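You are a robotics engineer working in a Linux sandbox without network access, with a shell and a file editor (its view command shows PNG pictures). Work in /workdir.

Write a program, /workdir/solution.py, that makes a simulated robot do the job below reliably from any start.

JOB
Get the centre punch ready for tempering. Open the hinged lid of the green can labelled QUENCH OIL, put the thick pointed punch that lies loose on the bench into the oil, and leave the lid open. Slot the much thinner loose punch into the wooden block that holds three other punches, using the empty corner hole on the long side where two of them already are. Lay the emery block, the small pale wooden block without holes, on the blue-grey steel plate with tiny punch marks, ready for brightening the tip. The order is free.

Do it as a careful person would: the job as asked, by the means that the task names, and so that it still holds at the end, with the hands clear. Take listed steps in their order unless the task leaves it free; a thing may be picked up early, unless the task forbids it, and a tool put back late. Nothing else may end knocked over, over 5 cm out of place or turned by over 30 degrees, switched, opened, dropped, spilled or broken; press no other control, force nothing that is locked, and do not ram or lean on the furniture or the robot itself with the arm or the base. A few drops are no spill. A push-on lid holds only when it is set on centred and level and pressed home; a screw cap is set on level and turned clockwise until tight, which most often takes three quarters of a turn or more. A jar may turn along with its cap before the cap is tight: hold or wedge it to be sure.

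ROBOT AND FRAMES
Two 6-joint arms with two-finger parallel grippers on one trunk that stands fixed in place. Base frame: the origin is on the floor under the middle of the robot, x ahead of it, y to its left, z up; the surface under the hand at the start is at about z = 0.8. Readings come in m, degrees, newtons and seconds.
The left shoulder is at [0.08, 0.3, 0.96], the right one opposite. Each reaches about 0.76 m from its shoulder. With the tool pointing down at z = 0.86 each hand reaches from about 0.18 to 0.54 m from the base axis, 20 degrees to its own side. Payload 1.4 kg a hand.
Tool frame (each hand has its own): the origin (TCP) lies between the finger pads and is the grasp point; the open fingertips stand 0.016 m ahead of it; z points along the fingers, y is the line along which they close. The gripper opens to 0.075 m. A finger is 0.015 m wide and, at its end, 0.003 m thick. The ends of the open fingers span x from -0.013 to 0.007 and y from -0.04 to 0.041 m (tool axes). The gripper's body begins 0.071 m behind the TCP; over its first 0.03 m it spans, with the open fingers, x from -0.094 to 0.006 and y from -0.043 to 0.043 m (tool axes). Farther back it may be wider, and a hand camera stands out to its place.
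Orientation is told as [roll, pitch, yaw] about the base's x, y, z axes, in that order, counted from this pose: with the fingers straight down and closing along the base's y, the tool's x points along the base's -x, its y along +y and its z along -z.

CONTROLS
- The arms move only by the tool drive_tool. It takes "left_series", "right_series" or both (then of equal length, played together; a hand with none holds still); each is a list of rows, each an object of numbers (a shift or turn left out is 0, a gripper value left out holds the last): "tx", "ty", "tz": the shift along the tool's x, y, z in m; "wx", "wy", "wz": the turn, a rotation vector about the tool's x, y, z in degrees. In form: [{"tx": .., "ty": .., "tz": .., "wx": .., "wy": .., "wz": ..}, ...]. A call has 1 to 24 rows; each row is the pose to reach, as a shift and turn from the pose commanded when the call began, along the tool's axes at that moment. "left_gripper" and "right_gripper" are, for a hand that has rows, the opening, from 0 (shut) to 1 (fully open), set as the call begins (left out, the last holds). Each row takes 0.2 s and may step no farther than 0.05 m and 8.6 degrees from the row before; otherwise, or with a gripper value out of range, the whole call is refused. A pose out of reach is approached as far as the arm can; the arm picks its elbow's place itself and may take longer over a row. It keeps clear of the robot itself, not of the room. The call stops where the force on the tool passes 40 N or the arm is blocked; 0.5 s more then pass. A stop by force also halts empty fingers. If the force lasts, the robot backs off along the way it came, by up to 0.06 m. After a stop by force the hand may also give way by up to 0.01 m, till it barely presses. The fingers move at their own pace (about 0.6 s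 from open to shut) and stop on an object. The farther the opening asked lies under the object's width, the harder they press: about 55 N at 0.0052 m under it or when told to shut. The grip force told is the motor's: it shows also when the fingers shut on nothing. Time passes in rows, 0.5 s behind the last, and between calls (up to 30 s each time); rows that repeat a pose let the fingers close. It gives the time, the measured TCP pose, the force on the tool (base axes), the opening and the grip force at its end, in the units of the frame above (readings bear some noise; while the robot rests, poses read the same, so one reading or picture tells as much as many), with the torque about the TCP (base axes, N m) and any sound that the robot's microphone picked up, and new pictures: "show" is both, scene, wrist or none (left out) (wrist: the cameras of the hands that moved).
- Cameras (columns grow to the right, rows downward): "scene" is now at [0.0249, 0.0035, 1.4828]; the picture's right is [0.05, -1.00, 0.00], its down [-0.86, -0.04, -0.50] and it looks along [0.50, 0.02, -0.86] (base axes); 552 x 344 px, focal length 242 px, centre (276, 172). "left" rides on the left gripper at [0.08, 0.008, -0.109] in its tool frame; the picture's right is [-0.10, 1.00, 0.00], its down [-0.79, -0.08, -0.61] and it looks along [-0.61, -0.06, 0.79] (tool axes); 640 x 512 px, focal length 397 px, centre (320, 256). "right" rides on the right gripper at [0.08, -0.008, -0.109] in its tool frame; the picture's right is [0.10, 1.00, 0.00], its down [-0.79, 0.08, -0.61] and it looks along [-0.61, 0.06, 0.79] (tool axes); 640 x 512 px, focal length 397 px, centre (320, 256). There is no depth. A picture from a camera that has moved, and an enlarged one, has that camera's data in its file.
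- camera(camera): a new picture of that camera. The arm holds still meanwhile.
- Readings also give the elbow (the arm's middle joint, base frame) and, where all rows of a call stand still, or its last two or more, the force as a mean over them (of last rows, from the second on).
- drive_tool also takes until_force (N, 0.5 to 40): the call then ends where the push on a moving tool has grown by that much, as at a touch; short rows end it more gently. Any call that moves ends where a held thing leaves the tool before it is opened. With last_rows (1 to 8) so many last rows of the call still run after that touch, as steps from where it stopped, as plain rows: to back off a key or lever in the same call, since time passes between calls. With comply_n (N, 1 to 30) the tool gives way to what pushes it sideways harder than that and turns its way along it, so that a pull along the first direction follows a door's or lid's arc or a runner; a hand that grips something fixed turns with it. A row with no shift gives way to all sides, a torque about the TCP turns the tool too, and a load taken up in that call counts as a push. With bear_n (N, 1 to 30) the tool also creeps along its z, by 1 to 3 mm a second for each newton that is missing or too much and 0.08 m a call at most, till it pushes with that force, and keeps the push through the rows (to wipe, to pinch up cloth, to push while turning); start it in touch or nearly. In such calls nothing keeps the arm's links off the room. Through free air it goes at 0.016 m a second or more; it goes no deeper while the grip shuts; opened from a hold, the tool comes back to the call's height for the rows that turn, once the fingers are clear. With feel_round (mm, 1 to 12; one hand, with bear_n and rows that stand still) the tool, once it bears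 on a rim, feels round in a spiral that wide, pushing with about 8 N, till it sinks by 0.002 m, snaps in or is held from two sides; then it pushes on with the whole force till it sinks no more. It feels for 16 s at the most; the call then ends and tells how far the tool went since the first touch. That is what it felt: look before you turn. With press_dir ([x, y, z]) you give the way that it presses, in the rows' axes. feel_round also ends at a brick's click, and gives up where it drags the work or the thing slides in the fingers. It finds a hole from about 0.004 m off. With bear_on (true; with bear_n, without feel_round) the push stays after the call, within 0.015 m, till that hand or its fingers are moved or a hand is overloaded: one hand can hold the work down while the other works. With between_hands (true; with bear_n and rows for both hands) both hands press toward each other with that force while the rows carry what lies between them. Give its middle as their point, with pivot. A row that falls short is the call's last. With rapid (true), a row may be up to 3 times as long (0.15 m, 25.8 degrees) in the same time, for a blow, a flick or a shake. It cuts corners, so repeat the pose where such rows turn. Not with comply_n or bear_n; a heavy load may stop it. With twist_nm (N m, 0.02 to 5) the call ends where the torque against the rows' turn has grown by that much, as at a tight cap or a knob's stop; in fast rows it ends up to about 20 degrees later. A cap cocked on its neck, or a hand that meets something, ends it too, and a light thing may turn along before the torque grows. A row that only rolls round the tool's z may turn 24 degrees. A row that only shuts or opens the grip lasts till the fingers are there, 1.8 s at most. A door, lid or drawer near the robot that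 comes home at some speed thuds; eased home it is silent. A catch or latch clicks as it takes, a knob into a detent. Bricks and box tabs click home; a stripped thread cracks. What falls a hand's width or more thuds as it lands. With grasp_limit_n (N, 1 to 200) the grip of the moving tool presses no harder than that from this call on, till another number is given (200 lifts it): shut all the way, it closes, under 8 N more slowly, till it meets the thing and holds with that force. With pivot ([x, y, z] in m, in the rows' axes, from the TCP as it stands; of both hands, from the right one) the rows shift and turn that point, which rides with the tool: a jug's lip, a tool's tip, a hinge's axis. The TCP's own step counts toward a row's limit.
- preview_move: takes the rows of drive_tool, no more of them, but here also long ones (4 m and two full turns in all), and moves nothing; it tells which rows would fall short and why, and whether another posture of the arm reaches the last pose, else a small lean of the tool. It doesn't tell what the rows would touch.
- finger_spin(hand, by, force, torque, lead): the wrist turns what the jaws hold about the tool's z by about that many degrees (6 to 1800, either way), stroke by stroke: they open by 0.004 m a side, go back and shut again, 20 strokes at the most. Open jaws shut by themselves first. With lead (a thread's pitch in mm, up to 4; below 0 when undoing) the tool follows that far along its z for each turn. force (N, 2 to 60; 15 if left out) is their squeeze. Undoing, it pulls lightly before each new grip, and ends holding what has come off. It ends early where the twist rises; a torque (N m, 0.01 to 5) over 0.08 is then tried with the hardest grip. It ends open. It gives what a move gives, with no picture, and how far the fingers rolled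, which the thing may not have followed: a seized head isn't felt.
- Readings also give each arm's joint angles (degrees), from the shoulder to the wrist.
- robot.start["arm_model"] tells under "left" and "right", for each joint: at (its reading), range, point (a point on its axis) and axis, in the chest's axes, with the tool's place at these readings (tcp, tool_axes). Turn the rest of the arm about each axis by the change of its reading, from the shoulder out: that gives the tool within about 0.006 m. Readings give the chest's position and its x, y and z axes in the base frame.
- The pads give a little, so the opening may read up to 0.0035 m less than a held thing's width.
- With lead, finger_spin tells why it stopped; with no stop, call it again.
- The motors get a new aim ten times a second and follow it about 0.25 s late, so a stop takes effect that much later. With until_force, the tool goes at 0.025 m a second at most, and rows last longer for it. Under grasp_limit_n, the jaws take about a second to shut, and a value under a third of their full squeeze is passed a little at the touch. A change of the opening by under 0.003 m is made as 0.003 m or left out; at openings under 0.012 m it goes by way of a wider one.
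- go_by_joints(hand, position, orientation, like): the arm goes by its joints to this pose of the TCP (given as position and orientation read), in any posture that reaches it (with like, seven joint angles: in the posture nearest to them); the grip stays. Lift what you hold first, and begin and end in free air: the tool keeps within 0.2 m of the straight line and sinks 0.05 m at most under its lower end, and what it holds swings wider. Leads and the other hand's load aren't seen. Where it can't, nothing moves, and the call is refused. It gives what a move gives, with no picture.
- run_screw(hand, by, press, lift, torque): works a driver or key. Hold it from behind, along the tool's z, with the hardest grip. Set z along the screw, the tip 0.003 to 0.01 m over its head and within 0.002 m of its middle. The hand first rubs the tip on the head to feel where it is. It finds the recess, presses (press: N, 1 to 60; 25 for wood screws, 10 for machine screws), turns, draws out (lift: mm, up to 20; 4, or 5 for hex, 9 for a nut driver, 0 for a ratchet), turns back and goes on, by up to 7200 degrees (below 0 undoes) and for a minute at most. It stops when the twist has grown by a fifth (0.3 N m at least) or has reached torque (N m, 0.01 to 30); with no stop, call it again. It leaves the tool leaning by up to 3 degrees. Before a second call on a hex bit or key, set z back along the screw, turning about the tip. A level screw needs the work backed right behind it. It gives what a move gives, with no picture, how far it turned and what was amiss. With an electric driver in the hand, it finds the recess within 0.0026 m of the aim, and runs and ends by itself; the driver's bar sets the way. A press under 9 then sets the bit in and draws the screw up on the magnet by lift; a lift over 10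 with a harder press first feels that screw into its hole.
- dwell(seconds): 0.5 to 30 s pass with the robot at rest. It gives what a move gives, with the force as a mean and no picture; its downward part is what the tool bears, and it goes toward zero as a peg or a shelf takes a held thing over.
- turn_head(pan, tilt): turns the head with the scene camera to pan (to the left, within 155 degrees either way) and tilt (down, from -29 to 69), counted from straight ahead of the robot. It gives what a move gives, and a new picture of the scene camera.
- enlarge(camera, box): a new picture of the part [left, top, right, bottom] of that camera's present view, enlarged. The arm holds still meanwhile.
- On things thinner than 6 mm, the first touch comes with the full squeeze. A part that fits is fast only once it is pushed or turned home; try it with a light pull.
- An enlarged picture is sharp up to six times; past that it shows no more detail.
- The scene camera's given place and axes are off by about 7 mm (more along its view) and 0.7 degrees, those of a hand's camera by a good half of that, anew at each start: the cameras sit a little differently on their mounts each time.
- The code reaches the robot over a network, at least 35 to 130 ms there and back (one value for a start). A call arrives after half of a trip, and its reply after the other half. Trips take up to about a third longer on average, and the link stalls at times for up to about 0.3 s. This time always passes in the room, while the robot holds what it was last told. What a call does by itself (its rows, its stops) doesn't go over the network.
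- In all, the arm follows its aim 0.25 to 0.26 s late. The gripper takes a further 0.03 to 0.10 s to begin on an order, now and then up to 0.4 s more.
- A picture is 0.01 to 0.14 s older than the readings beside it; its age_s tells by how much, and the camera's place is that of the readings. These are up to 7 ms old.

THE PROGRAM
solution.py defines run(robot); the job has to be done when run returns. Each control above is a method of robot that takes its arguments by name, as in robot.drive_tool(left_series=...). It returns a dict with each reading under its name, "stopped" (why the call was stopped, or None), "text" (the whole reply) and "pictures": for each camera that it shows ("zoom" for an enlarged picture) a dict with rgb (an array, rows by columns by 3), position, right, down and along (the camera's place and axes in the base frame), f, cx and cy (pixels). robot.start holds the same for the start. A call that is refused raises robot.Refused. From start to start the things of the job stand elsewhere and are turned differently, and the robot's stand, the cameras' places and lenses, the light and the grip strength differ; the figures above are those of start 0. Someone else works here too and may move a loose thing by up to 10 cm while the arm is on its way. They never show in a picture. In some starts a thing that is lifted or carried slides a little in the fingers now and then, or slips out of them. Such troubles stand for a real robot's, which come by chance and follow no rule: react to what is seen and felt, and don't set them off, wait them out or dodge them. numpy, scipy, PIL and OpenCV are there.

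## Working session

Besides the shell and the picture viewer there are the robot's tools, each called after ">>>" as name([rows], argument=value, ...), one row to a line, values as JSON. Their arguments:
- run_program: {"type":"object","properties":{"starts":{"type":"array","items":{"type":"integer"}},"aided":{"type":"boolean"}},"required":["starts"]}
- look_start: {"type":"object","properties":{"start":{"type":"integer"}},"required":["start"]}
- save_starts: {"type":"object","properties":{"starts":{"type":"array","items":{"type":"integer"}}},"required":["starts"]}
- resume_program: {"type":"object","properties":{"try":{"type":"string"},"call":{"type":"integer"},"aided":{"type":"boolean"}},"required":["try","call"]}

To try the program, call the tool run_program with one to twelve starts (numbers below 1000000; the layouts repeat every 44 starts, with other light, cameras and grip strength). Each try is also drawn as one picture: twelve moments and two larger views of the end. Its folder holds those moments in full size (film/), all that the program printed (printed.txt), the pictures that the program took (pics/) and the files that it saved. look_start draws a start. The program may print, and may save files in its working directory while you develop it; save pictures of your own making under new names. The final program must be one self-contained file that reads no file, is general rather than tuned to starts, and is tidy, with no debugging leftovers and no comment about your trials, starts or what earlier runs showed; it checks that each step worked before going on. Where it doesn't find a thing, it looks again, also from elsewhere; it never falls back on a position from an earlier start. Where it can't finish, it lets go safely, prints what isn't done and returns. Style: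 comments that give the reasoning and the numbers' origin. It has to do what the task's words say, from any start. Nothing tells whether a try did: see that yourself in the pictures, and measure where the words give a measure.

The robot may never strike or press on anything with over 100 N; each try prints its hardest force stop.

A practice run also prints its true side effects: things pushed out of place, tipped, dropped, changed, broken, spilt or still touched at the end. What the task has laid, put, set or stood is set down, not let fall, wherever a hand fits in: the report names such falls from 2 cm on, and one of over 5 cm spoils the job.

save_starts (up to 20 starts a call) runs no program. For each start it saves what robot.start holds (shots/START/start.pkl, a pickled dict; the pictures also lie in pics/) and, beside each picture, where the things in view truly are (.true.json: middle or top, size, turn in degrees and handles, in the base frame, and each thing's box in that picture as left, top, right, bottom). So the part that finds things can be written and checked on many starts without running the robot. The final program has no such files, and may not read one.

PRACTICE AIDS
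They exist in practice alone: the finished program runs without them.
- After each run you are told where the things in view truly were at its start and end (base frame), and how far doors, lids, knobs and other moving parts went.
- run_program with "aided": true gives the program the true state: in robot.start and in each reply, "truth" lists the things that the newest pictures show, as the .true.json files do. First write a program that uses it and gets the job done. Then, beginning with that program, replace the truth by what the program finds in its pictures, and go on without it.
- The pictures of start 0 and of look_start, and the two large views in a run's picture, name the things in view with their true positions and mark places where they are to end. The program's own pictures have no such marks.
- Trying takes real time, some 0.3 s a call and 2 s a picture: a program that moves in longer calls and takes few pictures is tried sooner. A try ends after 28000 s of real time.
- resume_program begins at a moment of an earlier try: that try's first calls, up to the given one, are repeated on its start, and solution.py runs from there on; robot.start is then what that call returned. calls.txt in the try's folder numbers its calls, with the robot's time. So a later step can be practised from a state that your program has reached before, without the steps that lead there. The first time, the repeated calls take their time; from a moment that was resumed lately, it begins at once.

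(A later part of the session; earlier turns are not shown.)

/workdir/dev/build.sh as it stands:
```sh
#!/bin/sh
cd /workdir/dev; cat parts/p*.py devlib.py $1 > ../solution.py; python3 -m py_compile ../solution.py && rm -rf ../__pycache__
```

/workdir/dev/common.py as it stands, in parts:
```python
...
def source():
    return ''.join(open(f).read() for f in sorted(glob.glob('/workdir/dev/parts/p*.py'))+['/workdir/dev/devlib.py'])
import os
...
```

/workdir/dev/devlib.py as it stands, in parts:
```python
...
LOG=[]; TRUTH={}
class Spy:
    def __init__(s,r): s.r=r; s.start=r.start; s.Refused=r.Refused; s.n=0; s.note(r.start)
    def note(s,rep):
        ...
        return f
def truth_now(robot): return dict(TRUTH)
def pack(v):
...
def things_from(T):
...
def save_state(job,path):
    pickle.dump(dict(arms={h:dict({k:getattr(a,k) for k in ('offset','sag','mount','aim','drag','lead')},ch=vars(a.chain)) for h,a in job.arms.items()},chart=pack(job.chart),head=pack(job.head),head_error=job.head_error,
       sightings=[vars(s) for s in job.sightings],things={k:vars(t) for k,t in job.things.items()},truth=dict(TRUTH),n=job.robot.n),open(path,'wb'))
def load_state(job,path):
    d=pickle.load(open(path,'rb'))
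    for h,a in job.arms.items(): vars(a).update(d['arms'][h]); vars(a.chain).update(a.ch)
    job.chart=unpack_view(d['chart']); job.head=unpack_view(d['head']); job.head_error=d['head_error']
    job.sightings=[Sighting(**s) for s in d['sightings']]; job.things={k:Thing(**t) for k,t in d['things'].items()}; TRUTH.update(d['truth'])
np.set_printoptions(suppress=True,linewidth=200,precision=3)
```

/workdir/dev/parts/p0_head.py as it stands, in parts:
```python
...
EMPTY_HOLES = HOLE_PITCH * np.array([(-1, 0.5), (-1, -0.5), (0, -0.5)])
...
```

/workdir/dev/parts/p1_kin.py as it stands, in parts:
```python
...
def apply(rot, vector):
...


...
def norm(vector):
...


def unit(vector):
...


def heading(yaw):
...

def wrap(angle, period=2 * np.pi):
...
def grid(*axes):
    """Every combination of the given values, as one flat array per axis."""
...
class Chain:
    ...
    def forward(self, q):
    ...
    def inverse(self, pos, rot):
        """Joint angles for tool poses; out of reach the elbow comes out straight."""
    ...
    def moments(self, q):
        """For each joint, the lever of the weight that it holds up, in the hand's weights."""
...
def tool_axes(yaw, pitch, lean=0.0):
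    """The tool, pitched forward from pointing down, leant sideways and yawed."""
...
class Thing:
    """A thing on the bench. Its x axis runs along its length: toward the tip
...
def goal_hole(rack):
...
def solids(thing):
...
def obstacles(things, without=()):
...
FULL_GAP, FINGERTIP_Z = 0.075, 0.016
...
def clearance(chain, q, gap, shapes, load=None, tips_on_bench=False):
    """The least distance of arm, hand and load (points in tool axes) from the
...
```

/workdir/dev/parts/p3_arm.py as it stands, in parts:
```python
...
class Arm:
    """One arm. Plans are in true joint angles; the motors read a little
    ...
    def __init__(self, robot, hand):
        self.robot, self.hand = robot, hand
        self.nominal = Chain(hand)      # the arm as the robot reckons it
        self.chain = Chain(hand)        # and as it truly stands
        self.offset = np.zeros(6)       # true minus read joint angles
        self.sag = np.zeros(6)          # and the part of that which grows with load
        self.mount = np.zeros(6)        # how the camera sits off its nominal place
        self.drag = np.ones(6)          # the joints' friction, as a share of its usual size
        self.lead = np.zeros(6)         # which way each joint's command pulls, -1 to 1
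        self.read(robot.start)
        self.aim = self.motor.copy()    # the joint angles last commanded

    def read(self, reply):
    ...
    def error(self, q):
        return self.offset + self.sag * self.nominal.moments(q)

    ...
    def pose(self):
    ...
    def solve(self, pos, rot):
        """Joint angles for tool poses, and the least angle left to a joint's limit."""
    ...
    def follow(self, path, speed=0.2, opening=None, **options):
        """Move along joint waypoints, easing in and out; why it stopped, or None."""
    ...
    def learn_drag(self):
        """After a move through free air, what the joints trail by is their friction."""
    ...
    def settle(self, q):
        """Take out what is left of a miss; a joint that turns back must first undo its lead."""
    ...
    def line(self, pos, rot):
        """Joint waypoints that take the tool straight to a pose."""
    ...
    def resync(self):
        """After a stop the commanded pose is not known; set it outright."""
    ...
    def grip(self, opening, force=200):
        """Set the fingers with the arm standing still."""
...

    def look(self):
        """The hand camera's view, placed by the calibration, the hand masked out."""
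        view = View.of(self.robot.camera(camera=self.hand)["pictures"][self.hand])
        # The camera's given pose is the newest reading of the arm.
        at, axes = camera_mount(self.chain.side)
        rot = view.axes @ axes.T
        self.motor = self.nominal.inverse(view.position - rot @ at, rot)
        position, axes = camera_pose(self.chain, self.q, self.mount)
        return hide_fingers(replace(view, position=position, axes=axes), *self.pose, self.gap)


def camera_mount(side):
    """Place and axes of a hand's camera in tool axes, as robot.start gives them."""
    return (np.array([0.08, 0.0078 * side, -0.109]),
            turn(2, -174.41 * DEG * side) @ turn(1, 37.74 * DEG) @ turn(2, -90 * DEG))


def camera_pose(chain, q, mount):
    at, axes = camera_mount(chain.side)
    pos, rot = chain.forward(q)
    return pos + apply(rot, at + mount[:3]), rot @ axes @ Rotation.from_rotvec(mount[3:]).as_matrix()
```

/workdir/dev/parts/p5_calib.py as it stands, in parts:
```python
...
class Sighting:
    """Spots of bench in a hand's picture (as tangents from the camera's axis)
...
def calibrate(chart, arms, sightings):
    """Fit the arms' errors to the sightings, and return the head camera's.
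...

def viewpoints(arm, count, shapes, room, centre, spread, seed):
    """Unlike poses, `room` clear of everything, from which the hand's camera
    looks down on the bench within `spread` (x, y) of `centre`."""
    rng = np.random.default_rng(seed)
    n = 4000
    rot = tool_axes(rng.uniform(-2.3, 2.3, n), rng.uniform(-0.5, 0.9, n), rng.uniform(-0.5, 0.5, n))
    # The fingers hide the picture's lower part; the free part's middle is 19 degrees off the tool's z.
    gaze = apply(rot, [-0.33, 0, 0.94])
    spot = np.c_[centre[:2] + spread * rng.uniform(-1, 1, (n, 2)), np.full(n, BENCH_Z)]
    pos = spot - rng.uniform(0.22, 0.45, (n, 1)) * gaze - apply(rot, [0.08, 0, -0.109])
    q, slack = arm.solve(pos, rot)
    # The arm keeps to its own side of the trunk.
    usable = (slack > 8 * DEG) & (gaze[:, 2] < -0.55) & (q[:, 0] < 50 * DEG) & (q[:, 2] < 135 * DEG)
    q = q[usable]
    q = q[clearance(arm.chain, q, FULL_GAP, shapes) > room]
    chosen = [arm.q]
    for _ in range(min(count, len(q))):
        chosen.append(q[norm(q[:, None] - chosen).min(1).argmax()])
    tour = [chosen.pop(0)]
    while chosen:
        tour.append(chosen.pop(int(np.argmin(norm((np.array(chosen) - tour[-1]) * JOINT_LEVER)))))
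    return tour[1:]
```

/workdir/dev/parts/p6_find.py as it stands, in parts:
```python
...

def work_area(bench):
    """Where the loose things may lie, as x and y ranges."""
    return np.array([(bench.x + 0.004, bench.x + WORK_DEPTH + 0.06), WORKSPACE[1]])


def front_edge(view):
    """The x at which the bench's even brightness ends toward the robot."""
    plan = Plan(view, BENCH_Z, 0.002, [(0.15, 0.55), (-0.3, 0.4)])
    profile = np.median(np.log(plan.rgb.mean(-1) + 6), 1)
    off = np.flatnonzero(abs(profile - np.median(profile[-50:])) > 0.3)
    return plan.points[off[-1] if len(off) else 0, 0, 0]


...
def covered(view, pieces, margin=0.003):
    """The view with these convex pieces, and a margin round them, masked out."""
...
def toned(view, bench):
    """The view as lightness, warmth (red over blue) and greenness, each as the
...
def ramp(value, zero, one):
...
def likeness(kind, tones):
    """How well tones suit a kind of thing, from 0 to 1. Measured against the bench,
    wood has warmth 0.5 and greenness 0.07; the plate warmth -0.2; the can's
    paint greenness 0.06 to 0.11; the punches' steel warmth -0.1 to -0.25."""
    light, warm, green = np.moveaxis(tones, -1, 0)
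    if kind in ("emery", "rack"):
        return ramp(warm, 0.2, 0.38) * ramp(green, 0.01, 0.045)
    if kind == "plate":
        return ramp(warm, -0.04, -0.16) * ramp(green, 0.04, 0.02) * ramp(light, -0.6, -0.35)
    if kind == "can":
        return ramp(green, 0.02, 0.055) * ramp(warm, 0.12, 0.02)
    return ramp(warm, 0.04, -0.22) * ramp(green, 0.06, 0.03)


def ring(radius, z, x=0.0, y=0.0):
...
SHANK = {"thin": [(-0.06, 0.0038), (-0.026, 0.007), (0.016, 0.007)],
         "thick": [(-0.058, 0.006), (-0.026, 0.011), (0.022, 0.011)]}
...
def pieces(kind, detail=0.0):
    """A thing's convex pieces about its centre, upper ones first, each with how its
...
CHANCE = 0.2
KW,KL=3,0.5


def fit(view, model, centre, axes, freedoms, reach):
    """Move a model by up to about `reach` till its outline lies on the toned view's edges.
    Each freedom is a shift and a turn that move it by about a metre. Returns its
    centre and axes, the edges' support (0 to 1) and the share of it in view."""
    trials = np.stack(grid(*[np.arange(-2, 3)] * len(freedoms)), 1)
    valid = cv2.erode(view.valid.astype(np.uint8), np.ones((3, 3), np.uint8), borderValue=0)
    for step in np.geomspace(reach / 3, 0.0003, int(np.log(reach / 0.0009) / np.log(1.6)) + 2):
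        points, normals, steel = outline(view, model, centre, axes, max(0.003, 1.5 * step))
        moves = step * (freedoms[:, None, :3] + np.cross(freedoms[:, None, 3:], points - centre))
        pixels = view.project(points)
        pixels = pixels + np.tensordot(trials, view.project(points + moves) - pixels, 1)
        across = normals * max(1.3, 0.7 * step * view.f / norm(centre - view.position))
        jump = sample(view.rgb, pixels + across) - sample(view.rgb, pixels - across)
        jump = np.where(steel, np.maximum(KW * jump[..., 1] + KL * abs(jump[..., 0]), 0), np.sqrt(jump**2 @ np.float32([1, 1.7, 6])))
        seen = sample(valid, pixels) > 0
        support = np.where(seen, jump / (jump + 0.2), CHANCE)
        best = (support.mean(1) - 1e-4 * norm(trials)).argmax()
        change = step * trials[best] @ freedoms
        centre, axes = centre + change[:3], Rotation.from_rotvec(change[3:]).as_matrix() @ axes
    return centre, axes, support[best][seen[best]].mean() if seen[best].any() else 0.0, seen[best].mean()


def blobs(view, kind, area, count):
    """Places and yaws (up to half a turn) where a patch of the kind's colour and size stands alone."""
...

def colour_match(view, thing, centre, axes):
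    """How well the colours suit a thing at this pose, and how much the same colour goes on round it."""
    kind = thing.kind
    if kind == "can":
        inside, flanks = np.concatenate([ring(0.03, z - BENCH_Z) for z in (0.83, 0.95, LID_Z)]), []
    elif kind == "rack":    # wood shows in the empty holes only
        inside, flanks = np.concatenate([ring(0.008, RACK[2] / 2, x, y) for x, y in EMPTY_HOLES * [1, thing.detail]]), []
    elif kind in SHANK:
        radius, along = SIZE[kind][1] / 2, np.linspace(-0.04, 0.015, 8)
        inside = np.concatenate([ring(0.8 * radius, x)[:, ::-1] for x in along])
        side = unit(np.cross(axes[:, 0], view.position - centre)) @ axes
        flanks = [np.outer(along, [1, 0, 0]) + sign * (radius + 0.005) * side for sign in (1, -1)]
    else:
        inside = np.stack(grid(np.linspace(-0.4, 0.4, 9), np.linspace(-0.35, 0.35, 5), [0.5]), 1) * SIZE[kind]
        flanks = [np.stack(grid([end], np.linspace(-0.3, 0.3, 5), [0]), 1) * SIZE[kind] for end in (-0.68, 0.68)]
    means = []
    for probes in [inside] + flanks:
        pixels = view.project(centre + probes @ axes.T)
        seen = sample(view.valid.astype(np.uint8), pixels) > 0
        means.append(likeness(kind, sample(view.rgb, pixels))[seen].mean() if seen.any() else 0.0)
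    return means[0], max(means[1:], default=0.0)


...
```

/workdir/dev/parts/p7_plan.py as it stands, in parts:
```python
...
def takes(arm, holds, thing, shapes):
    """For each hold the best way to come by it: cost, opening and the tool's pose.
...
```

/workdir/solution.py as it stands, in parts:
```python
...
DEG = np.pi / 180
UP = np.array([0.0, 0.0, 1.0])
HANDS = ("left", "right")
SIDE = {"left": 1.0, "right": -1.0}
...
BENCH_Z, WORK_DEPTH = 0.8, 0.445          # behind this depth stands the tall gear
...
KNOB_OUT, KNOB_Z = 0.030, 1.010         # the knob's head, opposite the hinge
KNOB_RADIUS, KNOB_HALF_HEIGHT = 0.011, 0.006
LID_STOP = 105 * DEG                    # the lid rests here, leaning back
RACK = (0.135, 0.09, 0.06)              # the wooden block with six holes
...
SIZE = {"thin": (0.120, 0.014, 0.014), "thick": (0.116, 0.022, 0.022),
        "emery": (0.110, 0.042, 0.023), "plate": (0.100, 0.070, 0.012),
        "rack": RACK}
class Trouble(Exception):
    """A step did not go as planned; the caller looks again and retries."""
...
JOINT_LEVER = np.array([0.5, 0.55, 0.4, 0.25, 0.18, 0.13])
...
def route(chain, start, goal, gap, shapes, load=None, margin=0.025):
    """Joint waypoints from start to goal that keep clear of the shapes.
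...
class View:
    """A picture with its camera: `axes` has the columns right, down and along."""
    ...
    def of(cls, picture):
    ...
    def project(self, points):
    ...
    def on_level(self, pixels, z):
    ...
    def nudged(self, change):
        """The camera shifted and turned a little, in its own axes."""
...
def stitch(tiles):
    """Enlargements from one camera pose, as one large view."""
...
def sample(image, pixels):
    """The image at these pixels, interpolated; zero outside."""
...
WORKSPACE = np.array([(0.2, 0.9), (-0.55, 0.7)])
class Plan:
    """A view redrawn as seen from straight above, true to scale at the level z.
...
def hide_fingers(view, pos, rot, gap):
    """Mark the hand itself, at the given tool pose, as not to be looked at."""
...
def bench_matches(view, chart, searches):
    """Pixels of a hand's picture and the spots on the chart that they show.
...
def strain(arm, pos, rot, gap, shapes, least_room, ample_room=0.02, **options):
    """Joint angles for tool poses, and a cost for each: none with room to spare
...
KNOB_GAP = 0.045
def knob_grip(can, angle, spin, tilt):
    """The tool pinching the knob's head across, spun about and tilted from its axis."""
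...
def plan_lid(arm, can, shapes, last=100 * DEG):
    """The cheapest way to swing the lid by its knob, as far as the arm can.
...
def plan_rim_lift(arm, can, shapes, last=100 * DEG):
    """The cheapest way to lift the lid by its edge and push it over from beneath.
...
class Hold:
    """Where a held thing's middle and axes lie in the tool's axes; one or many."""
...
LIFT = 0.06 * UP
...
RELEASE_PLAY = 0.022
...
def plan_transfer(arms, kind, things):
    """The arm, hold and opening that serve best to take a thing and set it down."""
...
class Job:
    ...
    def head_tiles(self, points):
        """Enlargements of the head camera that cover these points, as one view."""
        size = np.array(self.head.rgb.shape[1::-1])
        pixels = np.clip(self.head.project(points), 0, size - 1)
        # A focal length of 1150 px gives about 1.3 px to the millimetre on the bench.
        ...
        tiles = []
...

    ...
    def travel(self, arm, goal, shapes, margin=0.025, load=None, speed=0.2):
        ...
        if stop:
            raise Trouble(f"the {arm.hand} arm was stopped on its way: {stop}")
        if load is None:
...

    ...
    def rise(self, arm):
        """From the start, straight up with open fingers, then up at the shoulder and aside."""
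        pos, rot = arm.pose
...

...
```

```bash
cd /workdir/dev; python3 - <<'E'
p='parts/p6_find.py'; s=open(p).read()
a=s.index('def work_area'); b=s.index('def front_edge')
s=s[:a]+'''def work_area(bench, kind):
    """Where a thing may lie, as x and y ranges. The plate lies farthest back."""
    return np.array([(bench.x + 0.004, bench.x + WORK_DEPTH + (0.06 if kind == "plate" else 0.0)),
                     (bench.y - bench.detail, bench.y + bench.detail)])


'''+s[b:]
s=s.replace('''        return ramp(warm, -0.04, -0.16) * ramp(green, 0.04, 0.02) * ramp(light, -0.6, -0.35)
''','''        return ramp(warm, 0.02, -0.26) * ramp(green, 0.04, 0.02) * ramp(light, -0.6, -0.35)
''')
s=s.replace("KW,KL=3,0.5\n","").replace("KW * jump[..., 1] + KL * abs(jump[..., 0])","3 * jump[..., 1] + 0.5 * abs(jump[..., 0])")
a=s.index('def colour_match')
s=s[:a]+'''def share_like(view, kind, points):
    """The mean likeness at those of the points that are in view, or None."""
    pixels = view.project(points)
    seen = sample(view.valid.astype(np.uint8), pixels) > 0
    return likeness(kind, sample(view.rgb, pixels))[seen].mean() if seen.any() else None


def colour_lead(view, thing, centre, axes):
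    """How much better the colours suit the thing inside its outline than next to it."""
    kind, flanks = thing.kind, []
    if kind == "can":
        inside = np.concatenate([ring(0.03, z - BENCH_Z) for z in (0.82, 0.84, 0.94, 0.96)])
    elif kind == "rack":    # wood shows in the empty holes only
        inside = np.concatenate([ring(0.008, RACK[2] / 2, x, y) for x, y in EMPTY_HOLES * [1, thing.detail]])
    elif kind in SHANK:
        radius, along = SIZE[kind][1] / 2, np.linspace(-0.04, 0.015, 8)
        inside = np.concatenate([ring(0.8 * radius, x)[:, ::-1] for x in along])
        side = unit(np.cross(axes[:, 0], view.position - centre)) @ axes
        flanks = [np.outer(along, [1, 0, 0]) + sign * (radius + 0.005) * side for sign in (1, -1)]
    else:
        inside = np.stack(grid(np.linspace(-0.45, 0.45, 11), np.linspace(-0.44, 0.44, 9), [0.5]), 1) * SIZE[kind]
        flanks = [np.stack(grid([end], np.linspace(-0.3, 0.3, 5), [0]), 1) * SIZE[kind] for end in (-0.7, 0.7)]
    inside, *flanks = (share_like(view, kind, centre + probes @ axes.T) or 0.0 for probes in [inside] + flanks)
    return inside - (np.mean(flanks) if flanks else 0.0)


def tip_brightness(view, kind, centre, axes):
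    """By how much a punch's tip end is lighter than its head end; the tips are polished."""
    probes = np.concatenate([ring(0.3 * SIZE[kind][1], x)[:, ::-1] for x in np.arange(0.026, 0.053, 0.004)])
    tip, head = (sample(view.rgb, view.project(centre + sign * probes @ axes.T))[:, 0].mean() for sign in (1, -1))
    return np.clip(tip - head, -1, 0.5)


# Real things score 0.7 to 1; the brush, the wax tin and stains stay well below.
LEAST_SCORE = {"can": 0.62, "rack": 0.68, "emery": 0.75, "plate": 0.55, "thick": 0.6, "thin": 0.6}


def refined(view, thing, reach, lift=0.0, least_share=0.55):
    """A thing fitted to a toned view, `lift` above the bench: its score and the thing."""
    # It slides and turns on the bench. Its distance is left free as well, as the
    # camera's height is uncertain, and is then put right along the line of sight.
    start = thing.centre + lift * UP
    freedoms = np.array([[1, 0, 0, 0, 0, 0], [0, 1, 0, 0, 0, 0], [0, 0, 0, 0, 0, 20],
                         [*(start - view.position) * 3, 0, 0, 0]])
    centre, axes, support, share = fit(view, pieces(thing.kind, thing.detail), start, thing.axes, freedoms, reach)
    score = support + 0.3 * colour_lead(view, thing, centre, axes)
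    if thing.kind in SHANK:
        score += 0.15 * tip_brightness(view, thing.kind, centre, axes)
    x, y, _ = view.on_level(view.project(centre), start[2])
    return score * (share > least_share), replace(thing, x=x, y=y, yaw=np.arctan2(axes[1, 0], axes[0, 0]))


def best_fit(view, guesses, reach, **options):
    return max((refined(view, guess, reach, **options) for guess in guesses), key=lambda f: f[0], default=(0.0, None))


def confirm(view, thing, reach=0.009, **options):
    """The thing as the view shows it near its known pose, or None."""
    score, seen = refined(view, thing, reach, **options)
    NOTE('confirm',thing.kind,score,(seen.centre-thing.centre)[:2]*1e3,wrap(seen.yaw-thing.yaw)/DEG)  #DEV
    return seen if score > LEAST_SCORE[thing.kind] else None


def find(view, kind, area, **options):
    """The best match for a kind of thing in the area, or None."""
    guesses = []
    for spot, yaw in blobs(view, kind, area, 1 if kind == "can" else 3):
        if kind == "can":   # first the wall, then the square foot, then the knob's side of it
            can = refined(view, Thing(kind, *spot[:2], 0.0), 0.025)[1]
            can = best_fit(view, [replace(can, yaw=a) for a in np.arange(0, 90, 18) * DEG], 0.009)[1]
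            guesses += [replace(can, yaw=can.yaw + a) for a in np.arange(0, 360, 90) * DEG]
        elif kind == "rack":
            guesses += [Thing(kind, *spot[:2], yaw + a, side) for a in (0, np.pi) for side in (1, -1)]
        elif kind in SHANK:     # the stout part's middle lies 0.008 m behind the punch's
            guesses += [Thing(kind, *(spot + 0.008 * heading(a))[:2], a) for a in (yaw, yaw + np.pi)]
        else:
            guesses.append(Thing(kind, *spot[:2], yaw))
    score, thing = best_fit(view, guesses, 0.004 if kind == "can" else 0.012, **options)
    NOTE('find',kind,score,thing and np.array([thing.x,thing.y,wrap(thing.yaw)/DEG]))  #DEV
    return thing if score > LEAST_SCORE[kind] else None


def lid_angle(view, can):
    """How far the lid is open, or None if the view doesn't tell. Let go, it either
    falls shut or stands at 75 degrees or more."""
    def support(angle, count):
        model = pieces("can", angle)[:count]
        *_, edges, share = fit(view, model, can.centre, can.axes, np.eye(6)[:2], 0.002)
        return edges * (share > 0.5)

    angles = np.arange(75, 106, 3) * DEG
    shut, standing = support(0.0, 1), [support(angle, 2) for angle in angles]
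    NOTE('lid',shut,max(standing),angles[np.argmax(standing)]/DEG)  #DEV
    if max(shut, *standing) < 0.4:
        return None
    return 0.0 if shut > max(standing) else angles[np.argmax(standing)]


def hole_filled(view, rack):
    """Whether something stands in the goal hole, or None if the hole is out of view."""
    probes = goal_hole(rack) + np.concatenate([ring(r, 0) for r in (0.004, 0.008, 0.011)])
    if (sample(view.valid.astype(np.uint8), view.project(probes)) > 0).mean() < 0.9:
        return None
    NOTE('hole',share_like(view, "rack", probes))  #DEV
    return share_like(view, "rack", probes) < 0.8


def measured_hold(view, hold, pos, rot):
    """Where a thing lies in the fingers, from the hand's own view. It can only
    slide and turn between the pads."""
    freedoms = np.array([[*rot[:, 0], 0, 0, 0], [*rot[:, 2], 0, 0, 0], [0, 0, 0, *20 * rot[:, 1]], [*0.3 * rot[:, 1], 0, 0, 0]])
    model = [("edge", corners) for _, corners in pieces(hold.kind)]
    centre, axes, support, share = fit(view, model, pos + rot @ hold.centre, rot @ hold.axes, freedoms, 0.009)
    return Hold(hold.kind, (centre - pos) @ rot, rot.T @ axes), support


'''
open(p,'w').write(s)

p='parts/p3_arm.py'; s=open(p).read()
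s=s.replace('''        self.mount = np.zeros(6) ''','''        self.trim = np.zeros(6)         # and what the last look showed beyond both
        self.mount = np.zeros(6) ''')
s=s.replace("return self.offset + self.sag * self.nominal.moments(q)","return self.offset + self.trim + self.sag * self.nominal.moments(q)")
a=s.index('    def look(self):'); b=s.index('def camera_mount')
s=s[:a]+'''    def look(self):
        """The hand camera's view, placed by the calibration."""
        view = View.of(self.robot.camera(camera=self.hand)["pictures"][self.hand])
        # The camera's given pose is the newest reading of the arm.
        at, axes = camera_mount(self.chain.side)
        rot = view.axes @ axes.T
        self.motor = self.nominal.inverse(view.position - rot @ at, rot)
        return self.placed(view)

    def placed(self, view):
        position, axes = camera_pose(self.chain, self.q, self.mount)
        return replace(view, position=position, axes=axes)

    def align(self, view, pixels, points):
        """Trim the joint angles so that the camera sees these points at these pixels."""
        def misfit(trim):
            self.trim = trim
            return np.r_[(self.placed(view).project(points) - pixels).ravel(), trim / (0.2 * DEG)]
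        self.trim = least_squares(misfit, np.zeros(6), loss="soft_l1", x_scale=DEG).x


'''+s[b:]
open(p,'w').write(s)

p='parts/p5_calib.py'; s=open(p).read()
a=s.index('def viewpoints')
s=s[:a]+'''def viewpoints(arm, shapes, room, centre, spread, seed):
    """Poses, `room` clear of everything, from which the hand's camera looks
    down on the bench within `spread` (x, y) of `centre`."""
    rng = np.random.default_rng(seed)
    n = 4000
    rot = tool_axes(rng.uniform(-2.3, 2.3, n), rng.uniform(-0.5, 1.3, n), rng.uniform(-0.5, 0.5, n))
    # The fingers hide the picture's lower part; the free part's middle is 19 degrees off the tool's z.
    gaze = apply(rot, [-0.33, 0, 0.94])
    spot = np.c_[centre[:2] + spread * rng.uniform(-1, 1, (n, 2)), np.full(n, BENCH_Z)]
    pos = spot - rng.uniform(0.22, 0.45, (n, 1)) * gaze - apply(rot, [0.08, 0, -0.109])
    q, slack = arm.solve(pos, rot)
    # The arm keeps to its own side of the trunk.
    q = q[(slack > 8 * DEG) & (gaze[:, 2] < -0.55) & (q[:, 0] < 50 * DEG) & (q[:, 2] < 135 * DEG)]
    return q[clearance(arm.chain, q, FULL_GAP, shapes) > room]


def tour(start, poses, count):
    """So many of the poses, as unlike as may be, in a short order."""
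    chosen = [start]
    for _ in range(min(count, len(poses))):
        chosen.append(poses[norm(poses[:, None] - chosen).min(1).argmax()])
    ordered = [chosen.pop(0)]
    while chosen:
        ordered.append(chosen.pop(int(np.argmin(norm((np.array(chosen) - ordered[-1]) * JOINT_LEVER)))))
    return ordered[1:]


def lookout(arms, spot, things, used):
    """The arm and pose with the best free view of a spot, away from the camera places used."""
    shapes, options = obstacles(things), []
    tall = [shape for thing in things.values() if thing.kind in ("can", "rack") for shape in solids(thing)]
    targets = spot + ring(0.04, 0.005)[::3]
    for arm in arms:
        q = viewpoints(arm, shapes, 0.03, spot, 0.0, len(used))[:400]
        eye = camera_pose(arm.chain, q, arm.mount)[0]
        lines = targets[:, None] + np.linspace(0.05, 1, 16)[:, None] * (eye[:, None, None] - targets[:, None])
        blocked = np.min([shape(lines).min(-1) for shape in tall], 0) < 0
        cost = 4 * blocked.mean(1) + 2 * norm(eye - spot) - unit(eye - spot)[:, 2] + norm((q - arm.q) * JOINT_LEVER)
        for place in used:
            cost += 2 * ramp(norm(eye - place), 0.15, 0.0)
        options += [(c, arm, pose) for c, pose in zip(cost, q)]
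    if not options:
        raise Trouble("no hand can look there")
    return min(options, key=lambda option: option[0])[1:]


'''
open(p,'w').write(s)

p='parts/p1_kin.py'; s=open(p).read()
open(p,'w').write(s)
E
cat > parts/p8_shop.py <<'E'
# ------------------------------------------------------- looking and moving

# Swung out to the side, the arm leaves the head camera a free view of the bench.
PARK = np.array([-65, -10, 100, 50, 90, 0]) * DEG
HEAD_PAN, HEAD_TILT = 5, 52


class Workplace:
    """The robot at the bench: its arms, its chart and what it knows of the things."""

    def __init__(self, robot):
        self.robot = robot
        self.arms = {hand: Arm(robot, hand) for hand in HANDS}
        self.things = {}
        self.head_error = np.zeros(6)

    def travel(self, arm, goal, margin=0.025, hold=None):
        """By a free way to joint angles, once the other arm is out of the way."""
        for other in self.arms.values():
            if other is not arm:
                self.park(other)
        self.go(arm, goal, margin, hold)

    def go(self, arm, goal, margin=0.025, hold=None):
        shapes = obstacles(self.things, without=[hold.kind] if hold else [])
        path = route(arm.chain, arm.q, goal, arm.gap, shapes, hold and hold.points, margin)
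        arm.trim = np.zeros(6)
        stop = arm.follow(path[1:], 0.14 if hold else 0.2)
        if stop:
            raise Trouble(f"the {arm.hand} arm was stopped on its way: {stop}")
        if not hold:
            arm.learn_drag()

    def park(self, arm):
        if abs(arm.q - PARK).max() > 12 * DEG:
            self.go(arm, PARK)
            arm.grip(FULL_GAP)
            arm.resync()

    def rise(self, arm):
        """From the start, straight up with open fingers, then up at the shoulder and aside."""
        pos, rot = arm.pose
        q, slack = arm.solve(pos + np.linspace(0.01, 0.05, 5)[:, None] * UP, rot)
        q = q[np.logical_and.accumulate(slack > 2 * DEG)]
        if len(q):
            arm.follow(q, 0.15)
        top = arm.q - np.array([0, 25, 0, 0, 0, 0]) * DEG
        arm.follow(top[None], 0.15, opening=0.0)
        arm.follow(np.array([np.r_[top[0], PARK[1:]], PARK]), opening=FULL_GAP)
        arm.resync()

    def head_tiles(self, points):
        """Enlargements of the head camera that cover these points, as one view."""
        size = np.array(self.head.rgb.shape[1::-1])
        pixels = np.clip(self.head.project(points), 0, size - 1)
        # A focal length of 1150 px gives about 1.3 px to the millimetre on the bench.
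        tile = np.round(size * self.head.f / 1150).astype(int)
        low, high = pixels.min(0), pixels.max(0)
        counts = np.ceil((high - low + 1) / (tile - 2)).astype(int)
        steps = [np.linspace(a, b - t, n) if n > 1 else [(a + b - t) / 2] for a, b, t, n in zip(low, high, tile, counts)]
        tiles = []
        for corner in itertools.product(*steps):
            corner = np.clip(np.round(corner), 0, size - tile).astype(int)
            if ((pixels >= corner) & (pixels <= corner + tile)).all(1).any():
                reply = self.robot.enlarge(camera="scene", box=np.r_[corner, corner + tile].tolist())
                tiles.append(reply["pictures"]["zoom"])
        return stitch(tiles, self.head)

    def overview(self):
        """With both arms parked, the head's toned view of the bench and of the can up to its open lid."""
        for arm in self.arms.values():
            self.park(arm)
        bench, can = self.things["bench"], self.things["can"]
        x, y = grid(*(np.linspace(low, high, 20) for low, high in work_area(bench, "plate") + [[-0.02, -0.02], [0.06, -0.06]]))
        points = np.r_[np.c_[x, y, np.full(len(x), BENCH_Z)], np.concatenate(placed(replace(can, detail=LID_STOP)))]
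        view = self.head_tiles(points).nudged(self.head_error)
        LOG.append(('overview',pack(view),truth_now(self.robot),dict(self.things)))  #DEV
        return toned(view, bench)

    def match(self, view, close):
        """Where on the chart a hand's view lies; if it may be `close`, that is tried first."""
        chart = Plan(self.chart.nudged(self.head_error), BENCH_Z, 0.001)
        return ((close and bench_matches(view, chart, ((12, 16), (4, 12))))
                or bench_matches(view, chart, ((40, 24), (8, 16), (4, 12))))

    def sight(self, arm, hold=None):
        """A toned look with the hand's camera; the bench in it trims the arm's calibration."""
        view = hide_fingers(arm.look(), *arm.pose, arm.gap)
        if hold:
            pos, rot = arm.pose
            view = covered(view, [pos + hold.points @ rot.T], 0.004)
        match = self.match(view, True)
        before=arm.pose[0]  #DEV
        if match:
            arm.align(view, *match[:2])
        NOTE('sight',arm.hand,match and len(match[0]),(arm.pose[0]-before)*1e3)  #DEV
        LOG.append(('look',arm.hand,pack(arm.placed(view)),truth_now(self.robot),dict(self.things)))  #DEV
        return toned(arm.placed(view), self.things["bench"])

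    def hand_views(self, spots):
        """Looks from the hands' cameras at one spot after the other."""
        used = []
        for spot in spots:
            try:
                arm, q = lookout(self.arms.values(), spot, self.things, used)
                self.travel(arm, q)
            except Trouble:
                continue
            view = self.sight(arm)
            used.append(view.position)
            yield view

    def without(self, view, *names):
        """The view with the named things masked out."""
        return covered(view, [piece for name in names if name in self.things for piece in placed(self.things[name])])

    def chart_bench(self):
        """Chart the bench with the head camera, and find its edge, the can and the rack."""
        x, y, z = grid(np.arange(0.25, 0.86, 0.03), np.arange(-0.45, 0.65, 0.03), [BENCH_Z, KNOB_Z])
        wanted = (z == BENCH_Z) | ((x > 0.4) & (x < 0.8) & (y > -0.15) & (y < 0.55))
        for pan in (HEAD_PAN, HEAD_PAN + 15, HEAD_PAN - 15):
            self.head = View.of(self.robot.turn_head(pan=pan, tilt=HEAD_TILT)["pictures"]["scene"])
            self.chart = self.head_tiles(np.c_[x, y, z][wanted])
            LOG.append(('chart',pack(self.chart),dict(TRUTH)))  #DEV
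            bench = Thing("bench", front_edge(self.chart), WORKSPACE[1].mean(), 0.0, np.ptp(WORKSPACE[1]) / 2)
            view = toned(self.chart, bench)
            can = find(view, "can", work_area(bench, "can"))
            rack = can and find(covered(view, placed(can)), "rack", work_area(bench, "rack"))
            if rack:
                # The bench is free from 0.75 m to the rack's right to 0.29 m to its left.
                self.things = {"bench": replace(bench, y=rack.y - 0.23, detail=0.52), "can": can, "rack": rack}
                return
        raise Trouble("the can and the rack are not to be seen")

    def calibrate_arms(self):
        """Both arms look at the bench from unlike poses. The first looks keep well
        clear of it, as a hand may be 4 cm from where it is read."""
        bench, sightings = self.things["bench"], []
        for arm in self.arms.values():
            centre, first = bench.at(0.25, 0.14 * SIDE[arm.hand], BENCH_Z), len(sightings)
            for seed in range(6):
                have = len(sightings) - first
                if have >= 9:
                    break
                count, room = (3, 0.08) if have < 2 else (10 - have, 0.045)
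                poses = viewpoints(arm, obstacles(self.things), room, centre, np.array([0.17, 0.27]), seed)
                for q in tour(arm.q, poses, count):
                    try:
                        self.travel(arm, q, 0.8 * room)
                    except Trouble:
                        continue
                    view = hide_fingers(arm.look(), *arm.pose, arm.gap)
                    match = self.match(view, have >= 2)
                    if match:
                        pixels, points = (part[np.linspace(0, len(part) - 1, 30).astype(int)] for part in match[:2])
                        sightings.append(Sighting(arm.hand, arm.motor, (pixels - view.centre) / view.f,
                                                  self.chart.nudged(self.head_error).project(points)))
                if len(sightings) > first:
                    self.head_error = calibrate(self.chart, self.arms, sightings)
            NOTE('calib',arm.hand,seed,len(sightings)-first,self.head_error*[1e3,1e3,1e3,57,57,57])  #DEV
            if len(sightings) - first < 4:
                raise Trouble(f"the {arm.hand} hand's camera could not be placed on the bench")

    def prepare(self):
        for arm in self.arms.values():
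            self.rise(arm)
        self.chart_bench()
        self.calibrate_arms()
        self.things["bench"].x = front_edge(self.chart.nudged(self.head_error))


E
cat > parts/p9_job.py <<'E'
# ------------------------------------------------------------------- the job

STEPS = {"emery": "the emery block laid on the steel plate",
         "thin": "the thin punch slotted into the wooden block",
         "lid": "the lid of the oil can opened",
         "thick": "the centre punch put into the oil"}


class Job(Workplace):
    def __init__(self, robot):
        super().__init__(robot)
        self.done = set()
        self.released = set()       # things that the hand has let go of at their goals
        self.doubted = set()        # things that a hand's camera failed to confirm

    # What the bench shows

    def search_spots(self, kind):
        """Where to look for a thing that the head can't see: at its last place, behind
        the can and the rack, then all over the bench."""
        spots = [self.things[kind].centre] if kind in self.things else []
        for name, behind in (("can", 0.13), ("can", 0.2), ("rack", 0.12)):
            foot = self.things[name].at(0, 0, BENCH_Z)
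            spots.append(foot + behind * unit((foot - self.head.position) * [1, 1, 0]))
        bench = self.things["bench"]
        return spots + [bench.at(x, y, BENCH_Z) for x in (0.3, 0.1) for y in (-0.3, -0.1, 0.1, 0.3)]

    def spot(self, view, kind, others, **options):
        """Update a thing from a view in which the others are masked; whether it was seen."""
        view, known = self.without(view, *others), self.things.get(kind)
        seen = ((known and confirm(view, replace(known, kind=kind), **options))
                or find(view, kind, work_area(self.things["bench"], kind), **options))
        if seen:
            self.things[kind] = seen
        return bool(seen)

    def locate(self, view, kind, others, **options):
        """Find a thing in the head's view, or else with the hands' cameras."""
        for look in itertools.chain([view], self.hand_views(self.search_spots(kind))):
            if self.spot(look, kind, others, **options):
                return look
        self.things.pop(kind, None)
        return None

    def ask(self, view, question, spot):
        """A question's answer from the head's view, or else from the hands' cameras."""
        for look in itertools.chain([view], self.hand_views([spot] * 2)):
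            answer = question(look)
            if answer is not None:
                return answer
        return None

    def survey(self):
        """Find everything afresh, and from that which steps are done."""
        view, things = self.overview(), self.things
        self.done = set()
        can = things["can"] = confirm(view, things["can"], 0.012) or things["can"]
        can.detail = self.ask(view, lambda look: lid_angle(look, can), can.centre) or 0.0
        if can.detail > 85 * DEG:
            self.done.add("lid")
        self.spot(view, "rack", ["can"])
        rack = things["rack"]

        look = self.locate(view, "emery", ["can", "rack"])
        if look and "emery" in self.released and self.spot(look, "plate", ["can", "rack", "emery"], least_share=0.2):
            on_plate = confirm(self.without(look, "can", "rack"), things["emery"], 0.015, lift=SIZE["plate"][2])
            # It rests flat with its middle at least 0.012 m inside the plate's edges.
            if on_plate and (abs((on_plate.centre - things["plate"].centre) @ things["plate"].axes)[:2]
                             < np.array(SIZE["plate"][:2]) / 2 - 0.012).all():
                things["emery"] = replace(on_plate, kind="laid")
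                self.done.add("emery")
        else:
            self.locate(view, "plate", ["can", "rack", "emery"])

        fixed = ["can", "rack", "plate"]
        if "thin" in self.released and self.ask(view, lambda look: hole_filled(self.without(look, "can"), rack), rack.centre):
            things["thin"] = Thing("slotted", *goal_hole(rack)[:2], 0.0)
            self.done.add("thin")
        # In the oil the centre punch can't be seen; it is there if it went in and is not on the bench.
        if "thick" not in self.released:
            self.locate(view, "thick", fixed)
        elif not self.spot(view, "thick", fixed + ["thin"]):
            self.done.add("thick")
        if "thin" not in self.done:
            self.locate(view, "thin", fixed + ["thick"])
        NOTE('survey',sorted(self.done),dev_err(self))  #DEV

    # Taking and setting down

    def slide(self, arm, pos, rot, speed=0.06):
        """Straight to a pose; by how much the tool ends short of it."""
        stop = arm.follow(arm.line(pos, rot), speed)
        if stop:
            raise Trouble(f"the {arm.hand} hand was stopped: {stop}")
        return pos - arm.pose[0]

    def place_exactly(self, arm, pos, rot, speed=0.06):
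        self.slide(arm, pos, rot, speed)
        arm.settle(arm.solve(pos, rot)[0])

    def way_to_take(self, arm, hold):
        cost, gap, pos, rot = (part[0] for part in takes(
            arm, hold[None], self.things[hold.kind], obstacles(self.things, without=[hold.kind])))
        if not np.isfinite(cost):
            raise Trouble(f"the {hold.kind} lies otherwise than planned")
        return gap, pos, rot

    def take(self, arm, hold):
        kind = hold.kind
        gap, pos, rot = self.way_to_take(arm, hold)
        # Hover where the camera sees the whole thing: higher up, and to the camera's side.
        up, aside = grid([0.0, 0.02, 0.04], [0.0, 0.015, 0.03])
        hovers = pos + LIFT + np.outer(up, UP) + np.outer(aside, unit(rot[:, 0] * [1, 1, 0]))
        q, cost = strain(arm, hovers, np.tile(rot, (len(up), 1, 1)), gap, obstacles(self.things), 0.003)
        arm.grip(gap)
        self.travel(arm, q[(cost - 5 * (up + aside)).argmin()])
        others = [name for name in ("can", "rack", "thick", "thin") if name != kind]
        seen = confirm(self.without(self.sight(arm), *others), self.things[kind], least_share=0.45)
        if seen:
            self.things[kind] = seen
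            gap, pos, rot = self.way_to_take(arm, hold)
        elif kind not in self.doubted:
            self.doubted.add(kind)
            raise Trouble(f"the {kind} is not where it was")
        self.doubted.discard(kind)
        arm.follow(arm.line(pos + LIFT, rot), 0.08, opening=gap)
        self.place_exactly(arm, pos + 0.025 * UP, rot)
        short = self.slide(arm, pos, rot, 0.04)
        NOTE('take',kind,arm.hand,short*1e3,gap)  #DEV
        if norm(short) > 0.008:
            self.slide(arm, pos + LIFT, rot)
            raise Trouble(f"the fingers did not get down to the {kind}")
        arm.grip(0.0)
        if not holding(arm, kind):
            arm.grip(gap)
            self.slide(arm, pos + LIFT, rot)
            raise Trouble(f"the fingers missed the {kind}")
        self.slide(arm, pos + LIFT, rot)

    def check_hold(self, arm, hold):
        if not holding(arm, hold.kind):
            raise Trouble(f"the {hold.kind} slipped from the fingers")
        view = arm.look()
        seen, support = measured_hold(toned(view, self.things["bench"]), hold, *arm.pose)
        NOTE('hold',support,(seen.centre-hold.centre)*1e3,Rotation.from_matrix(seen.axes@hold.axes.T).as_rotvec()[1]/DEG,arm.gap,dev_hold(self,arm,hold))  #DEV
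        LOG.append(('hold',arm.hand,pack(view),truth_now(self.robot),arm.pose,hold.kind,hold.centre,hold.axes))  #DEV
        return hold

    def set_down(self, arm, hold, berth):
        self.travel(arm, arm.solve(berth.pos + berth.entry, berth.rot)[0], hold=hold)
        arm.settle(arm.solve(berth.pos + berth.entry, berth.rot)[0])
        hold = self.check_hold(arm, hold)
        if berth.final and hold.kind == "thin":
            # The end goes 0.012 m into the hole first; if it meets the rim, the hand stays behind.
            first = berth.pos + berth.entry - 0.032 * unit(berth.entry)
            short = self.slide(arm, first, berth.rot, 0.03)
            NOTE('enter',short*1e3,arm.force)  #DEV
            if short[2] < -0.007:
                self.slide(arm, berth.pos + berth.entry, berth.rot)
                raise Trouble("the thin punch met the hole's rim")
        short = self.slide(arm, berth.pos, berth.rot, 0.04)
        NOTE('put',hold.kind,berth.final,short*1e3,arm.force,dev_hold(self,arm,hold))  #DEV
        if not holding(arm, hold.kind):
            raise Trouble(f"the {hold.kind} slipped from the fingers")
        arm.grip(SIZE[hold.kind][1] + RELEASE_PLAY)
        axes = berth.rot @ hold.axes
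        self.things[hold.kind] = Thing(hold.kind, *(berth.pos + berth.rot @ hold.centre)[:2], np.arctan2(axes[1, 0], axes[0, 0]))
        if berth.final:
            self.released.add(hold.kind)
            if hold.kind == "thick":
                del self.things["thick"]
            else:
                self.things[hold.kind].kind = {"emery": "laid", "thin": "slotted"}[hold.kind]
        self.slide(arm, berth.pos + berth.exit, berth.rot)

    def move(self, kind):
        transfer = plan_transfer(self.arms.values(), kind, self.things, self.head.position)
        if not transfer.arm:
            raise Trouble(f"no way to take the {kind} and set it down")
        arm, hold = transfer.arm, transfer.hold
        NOTE('plan',kind,arm.hand,transfer.cost,transfer.berth.final)  #DEV
        self.take(arm, hold)
        hold = self.check_hold(arm, hold)
        self.set_down(arm, hold, transfer.berth)

    # The lid

    def open_lid(self):
        can, others = self.things["can"], obstacles(self.things, without=["can"])
        by_knob = [(*plan_lid(arm, can, others), arm) for arm in self.arms.values()]
        by_knob = [plan for plan in by_knob if plan[1][-1, 0] > 99 * DEG]
        if by_knob:
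            _, rows, arm = min(by_knob, key=lambda plan: plan[0])
            return self.swing_lid(arm, rows)
        others = obstacles(self.things, without=["can", "bench"])
        cost, q, arm = min([(*plan_rim_lift(arm, can, others), arm) for arm in self.arms.values()], key=lambda plan: plan[0])
        if not np.isfinite(cost):
            raise Trouble("no way to open the lid")
        self.lever_lid(arm, q)

    def swing_lid(self, arm, rows):
        """Pinch the knob lightly, so that it can turn between the pads, and follow its arc."""
        pos, rot = knob_grip(self.things["can"], *rows[0])
        arm.grip(KNOB_GAP)
        self.travel(arm, arm.solve(pos - 0.04 * rot[:, 2], rot)[0])
        self.things["can"] = can = confirm(self.sight(arm), self.things["can"], 0.006, least_share=0.25) or self.things["can"]
        steps = np.arange(0, len(rows) - 0.9, 0.5)
        pos, rot = knob_grip(can, *(np.interp(steps, np.arange(len(rows)), column) for column in rows.T))
        self.place_exactly(arm, pos[0] - 0.02 * rot[0, :, 2], rot[0])
        self.place_exactly(arm, pos[0], rot[0], 0.04)
        arm.grip(0.0, force=8)
        NOTE('knob',arm.hand,arm.gap,(arm.pose[0]-pos[0])*1e3)  #DEV
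        if abs(arm.gap - 2 * KNOB_RADIUS) < 0.004 and not arm.follow(arm.solve(pos, rot)[0][1:], 0.05):
            can.detail = LID_STOP
        NOTE('swung',arm.gap,(arm.pose[0]-pos[-1])*1e3,arm.force)  #DEV
        arm.grip(KNOB_GAP)
        pos, rot = arm.pose
        self.slide(arm, pos - 0.04 * rot[:, 2], rot)

    def lever_lid(self, arm, q):
        arm.grip(0.0)
        self.travel(arm, q[0])
        arm.settle(q[0])
        for part in (q[1:2], q[2:3], q[3:5], q[5:-1], q[-1:]):
            stop = arm.follow(part, 0.04)
            NOTE('lever',stop,(arm.pose[0]-arm.chain.forward(part[-1])[0])*1e3,arm.force,dev_lid(self))  #DEV
        self.things["can"].detail = LID_STOP

    def work(self):
        for _ in range(14):
            self.survey()
            pending = [step for step in STEPS if step not in self.done]
            if not pending:
                return
            try:
                self.open_lid() if pending[0] == "lid" else self.move(pending[0])
            except Trouble as trouble:
                print("Retrying:", trouble)
                for arm in self.arms.values():
                    if arm.gap < 0.05 and holding(arm, pending[0]): return


def holding(arm, kind):
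    """Whether the shut fingers stand at the thing's width; the pads give up to 0.0035 m."""
    return kind in SIZE and -0.005 < arm.gap - SIZE[kind][1] < 0.003


E
cat >> devlib.py <<'E'
QUIET=set()
def NOTE(tag,*a):
    def f(x):
        if isinstance(x,np.ndarray): return '['+' '.join('%.3g'%v if abs(v)<1 and tag=='find' else '%.1f'%v for v in x)+']'
        if isinstance(x,(float,np.floating)): return '%.3g'%x
        return str(x)
    NOTES.append('%d %s '%(CALLS[0].n if CALLS else 0,tag)+' '.join(f(x) for x in a))
NOTES=[]; CALLS=[]
NAME={'thin':'medium pin punch','thick':'stout centre punch','emery':'emery block'}
def dev_off(job):
    T=things_from(TRUTH); return np.mean([job.things[k].centre-T[k].centre for k in ('can','rack')],0)*[1,1,0]
def dev_err(job):
    if not TRUTH: return ''
    T=things_from(TRUTH); o=dev_off(job)
    return 'off %s '%(o[:2]*1e3).round(0)+' '.join('%s %.0f,%.0f,%.0f'%(k,*((t.centre-T[k].centre-o)[:2]*1e3),wrap(t.yaw-T[k].yaw,np.pi if k in('emery','plate') else 2*np.pi)/DEG) for k,t in job.things.items() if k in T and k!='bench')
def dev_hold(job,arm,hold):
    if not TRUTH: return ''
    job.robot.camera(camera='scene'); t=TRUTH[NAME[hold.kind]]; P,R=arm.pose; A=R@hold.axes
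    return 'true err %s yaw/tilt %s %s (model elev %.0f)'%(((t['centre']+dev_off(job)-P-R@hold.centre)*1e3).round(0),t.get('yaw'),t.get('tilt'),np.arcsin(A[2,0])/DEG)
def dev_lid(job):
    if not TRUTH: return ''
    job.robot.camera(camera='scene'); return TRUTH['quench can lid']['now'],TRUTH['oil quench can']['centre']
def finish():
    open('notes.txt','w').write('\n'.join(NOTES)+'\n'); pickle.dump(LOG,open('log.pkl','wb'))
E
python3 - <<'E'
p='/workdir/dev/devlib.py'; s=open(p).read()
s=s.replace("s.n=0; s.note(r.start)","s.n=0; s.note(r.start); CALLS.append(s)")
s=s.replace("       sightings=[vars(s) for s in job.sightings],things=","       things=").replace("job.sightings=[Sighting(**s) for s in d['sightings']]; ","")
s=s.replace("def truth_now(robot): return dict(TRUTH)","def truth_now(robot): return dict(TRUTH)")
open(p,'w').write(s)
E
sed -i 's/LOG.append((.overview.,pack(view),truth_now(self.robot),dict(self.things)))/LOG.append(("overview",pack(view),truth_now(self.robot),{k:dict(vars(t)) for k,t in self.things.items()}))/; s/truth_now(self.robot),dict(self.things)))/truth_now(self.robot),{k:dict(vars(t)) for k,t in self.things.items()}))/' parts/p8_shop.py
cat > m_job.py <<'E'
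def run(robot):
    robot=Spy(robot); job=Job(robot)
    try:
        job.prepare(); save_state(job,'state.pkl'); NOTE('prepared')
        job.work()
        print('done',sorted(job.done))
    finally:
        finish()
E
./build.sh m_job.py; python3 -m pyflakes ../solution.py 2>&1 | head
```

```text
python3.13: No module named pyflakes
```

>>> run_program(starts=[0], aided=true)

```text
start 0: the program ran to its end; ended at 345 s after 199 calls; force stops 0; side effects: none; picture: runs/016_start0/film.png
truly, at the start (base frame, m): quench can lid middle [0.556, 0.017, 0.986], turned to -0.0 degrees (shut 0.0, open 105.0); stout centre punch middle [0.377, 0.068, 0.811], turned 115.0 degrees; oil quench can middle [0.554, 0.017, 0.89], turned 86.0 degrees; medium pin punch middle [0.359, 0.298, 0.807], turned 58.0 degrees; second punch block hole top [0.488, 0.289, 0.812], turned -90.0 degrees; emery block middle [0.46, -0.255, 0.811], turned 135.0 degrees; scribed steel plate middle [0.699, -0.146, 0.806], turned 81.0 degrees; medium flat-nosed punch middle [0.53, 0.289, 0.877], turned -7.0 degrees; punch block middle [0.53, 0.31, 0.83], turned -90.0 degrees; short flat-nosed punch middle [0.572, 0.289, 0.872], turned -18.0 degrees; long flat-nosed punch middle [0.572, 0.331, 0.887], turned -17.0 degrees; punch drawer middle [0.52, 0.489, 0.692], slid to 0.0 (shut 0.0, open 0.33); abrasives drawer middle [0.52, -0.08, 0.692], slid to 0.0 (shut 0.0, open 0.33); wire brush middle [0.767, 0.409, 0.814], turned -86.0 degrees; forge gas knob middle [0.787, -0.288, 0.835], turned to 0.0 degrees (shut 0.0, open 160.0); rusty steel plate middle [0.76, -0.535, 0.805], turned -2.0 degrees
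truly, at the end (base frame, m): quench can lid middle [0.477, 0.022, 1.042], turned to 105.0 degrees (shut 0.0, open 105.0); oil quench can middle [0.554, 0.017, 0.89], turned 86.0 degrees; medium pin punch middle [0.482, 0.288, 0.872], turned 10.0 degrees; second punch block hole top [0.488, 0.289, 0.812], turned -90.0 degrees; emery block middle [0.7, -0.146, 0.823], turned -140.0 degrees; scribed steel plate middle [0.699, -0.146, 0.806], turned 81.0 degrees; vice screw bar middle [0.265, 0.875, 0.846], turned to 0.0 degrees (shut 0.0, open 200.0); vice jaw middle [0.34, 0.875, 0.87], slid to 0.0 (shut 0.0, open 0.08)
truly, parts that move: quench can lid turns from 0 (shut) to 105 (open) degrees: -0 at the start, -0 to 105 on the way, 105 at the end; punch drawer slides from 0 (shut) to 330 (open) mm: 0 at the start, 0 to 0 on the way, 0 at the end; abrasives drawer slides from 0 (shut) to 330 (open) mm: 0 at the start, 0 to 0 on the way, 0 at the end; forge gas knob turns from 0 (shut) to 160 (open) degrees: 0 at the start, 0 to 0 on the way, 0 at the end; vice jaw slides from 0 (shut) to 80 (open) mm: 0 at the start, 0 to 0 on the way, 0 at the end; vice screw bar turns from 0 (shut) to 200 (open) degrees: 0 at the start, 0 to 0 on the way, 0 at the end; bench grinder switch turns from -7 (shut) to 7 (open) degrees: -7 at the start, -7 to -7 on the way, -7 at the end; forge door turns from 0 (shut) to 110 (open) degrees: 0 at the start, 0 to 0 on the way, 0 at the end
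done ['emery', 'lid', 'thick', 'thin']
```

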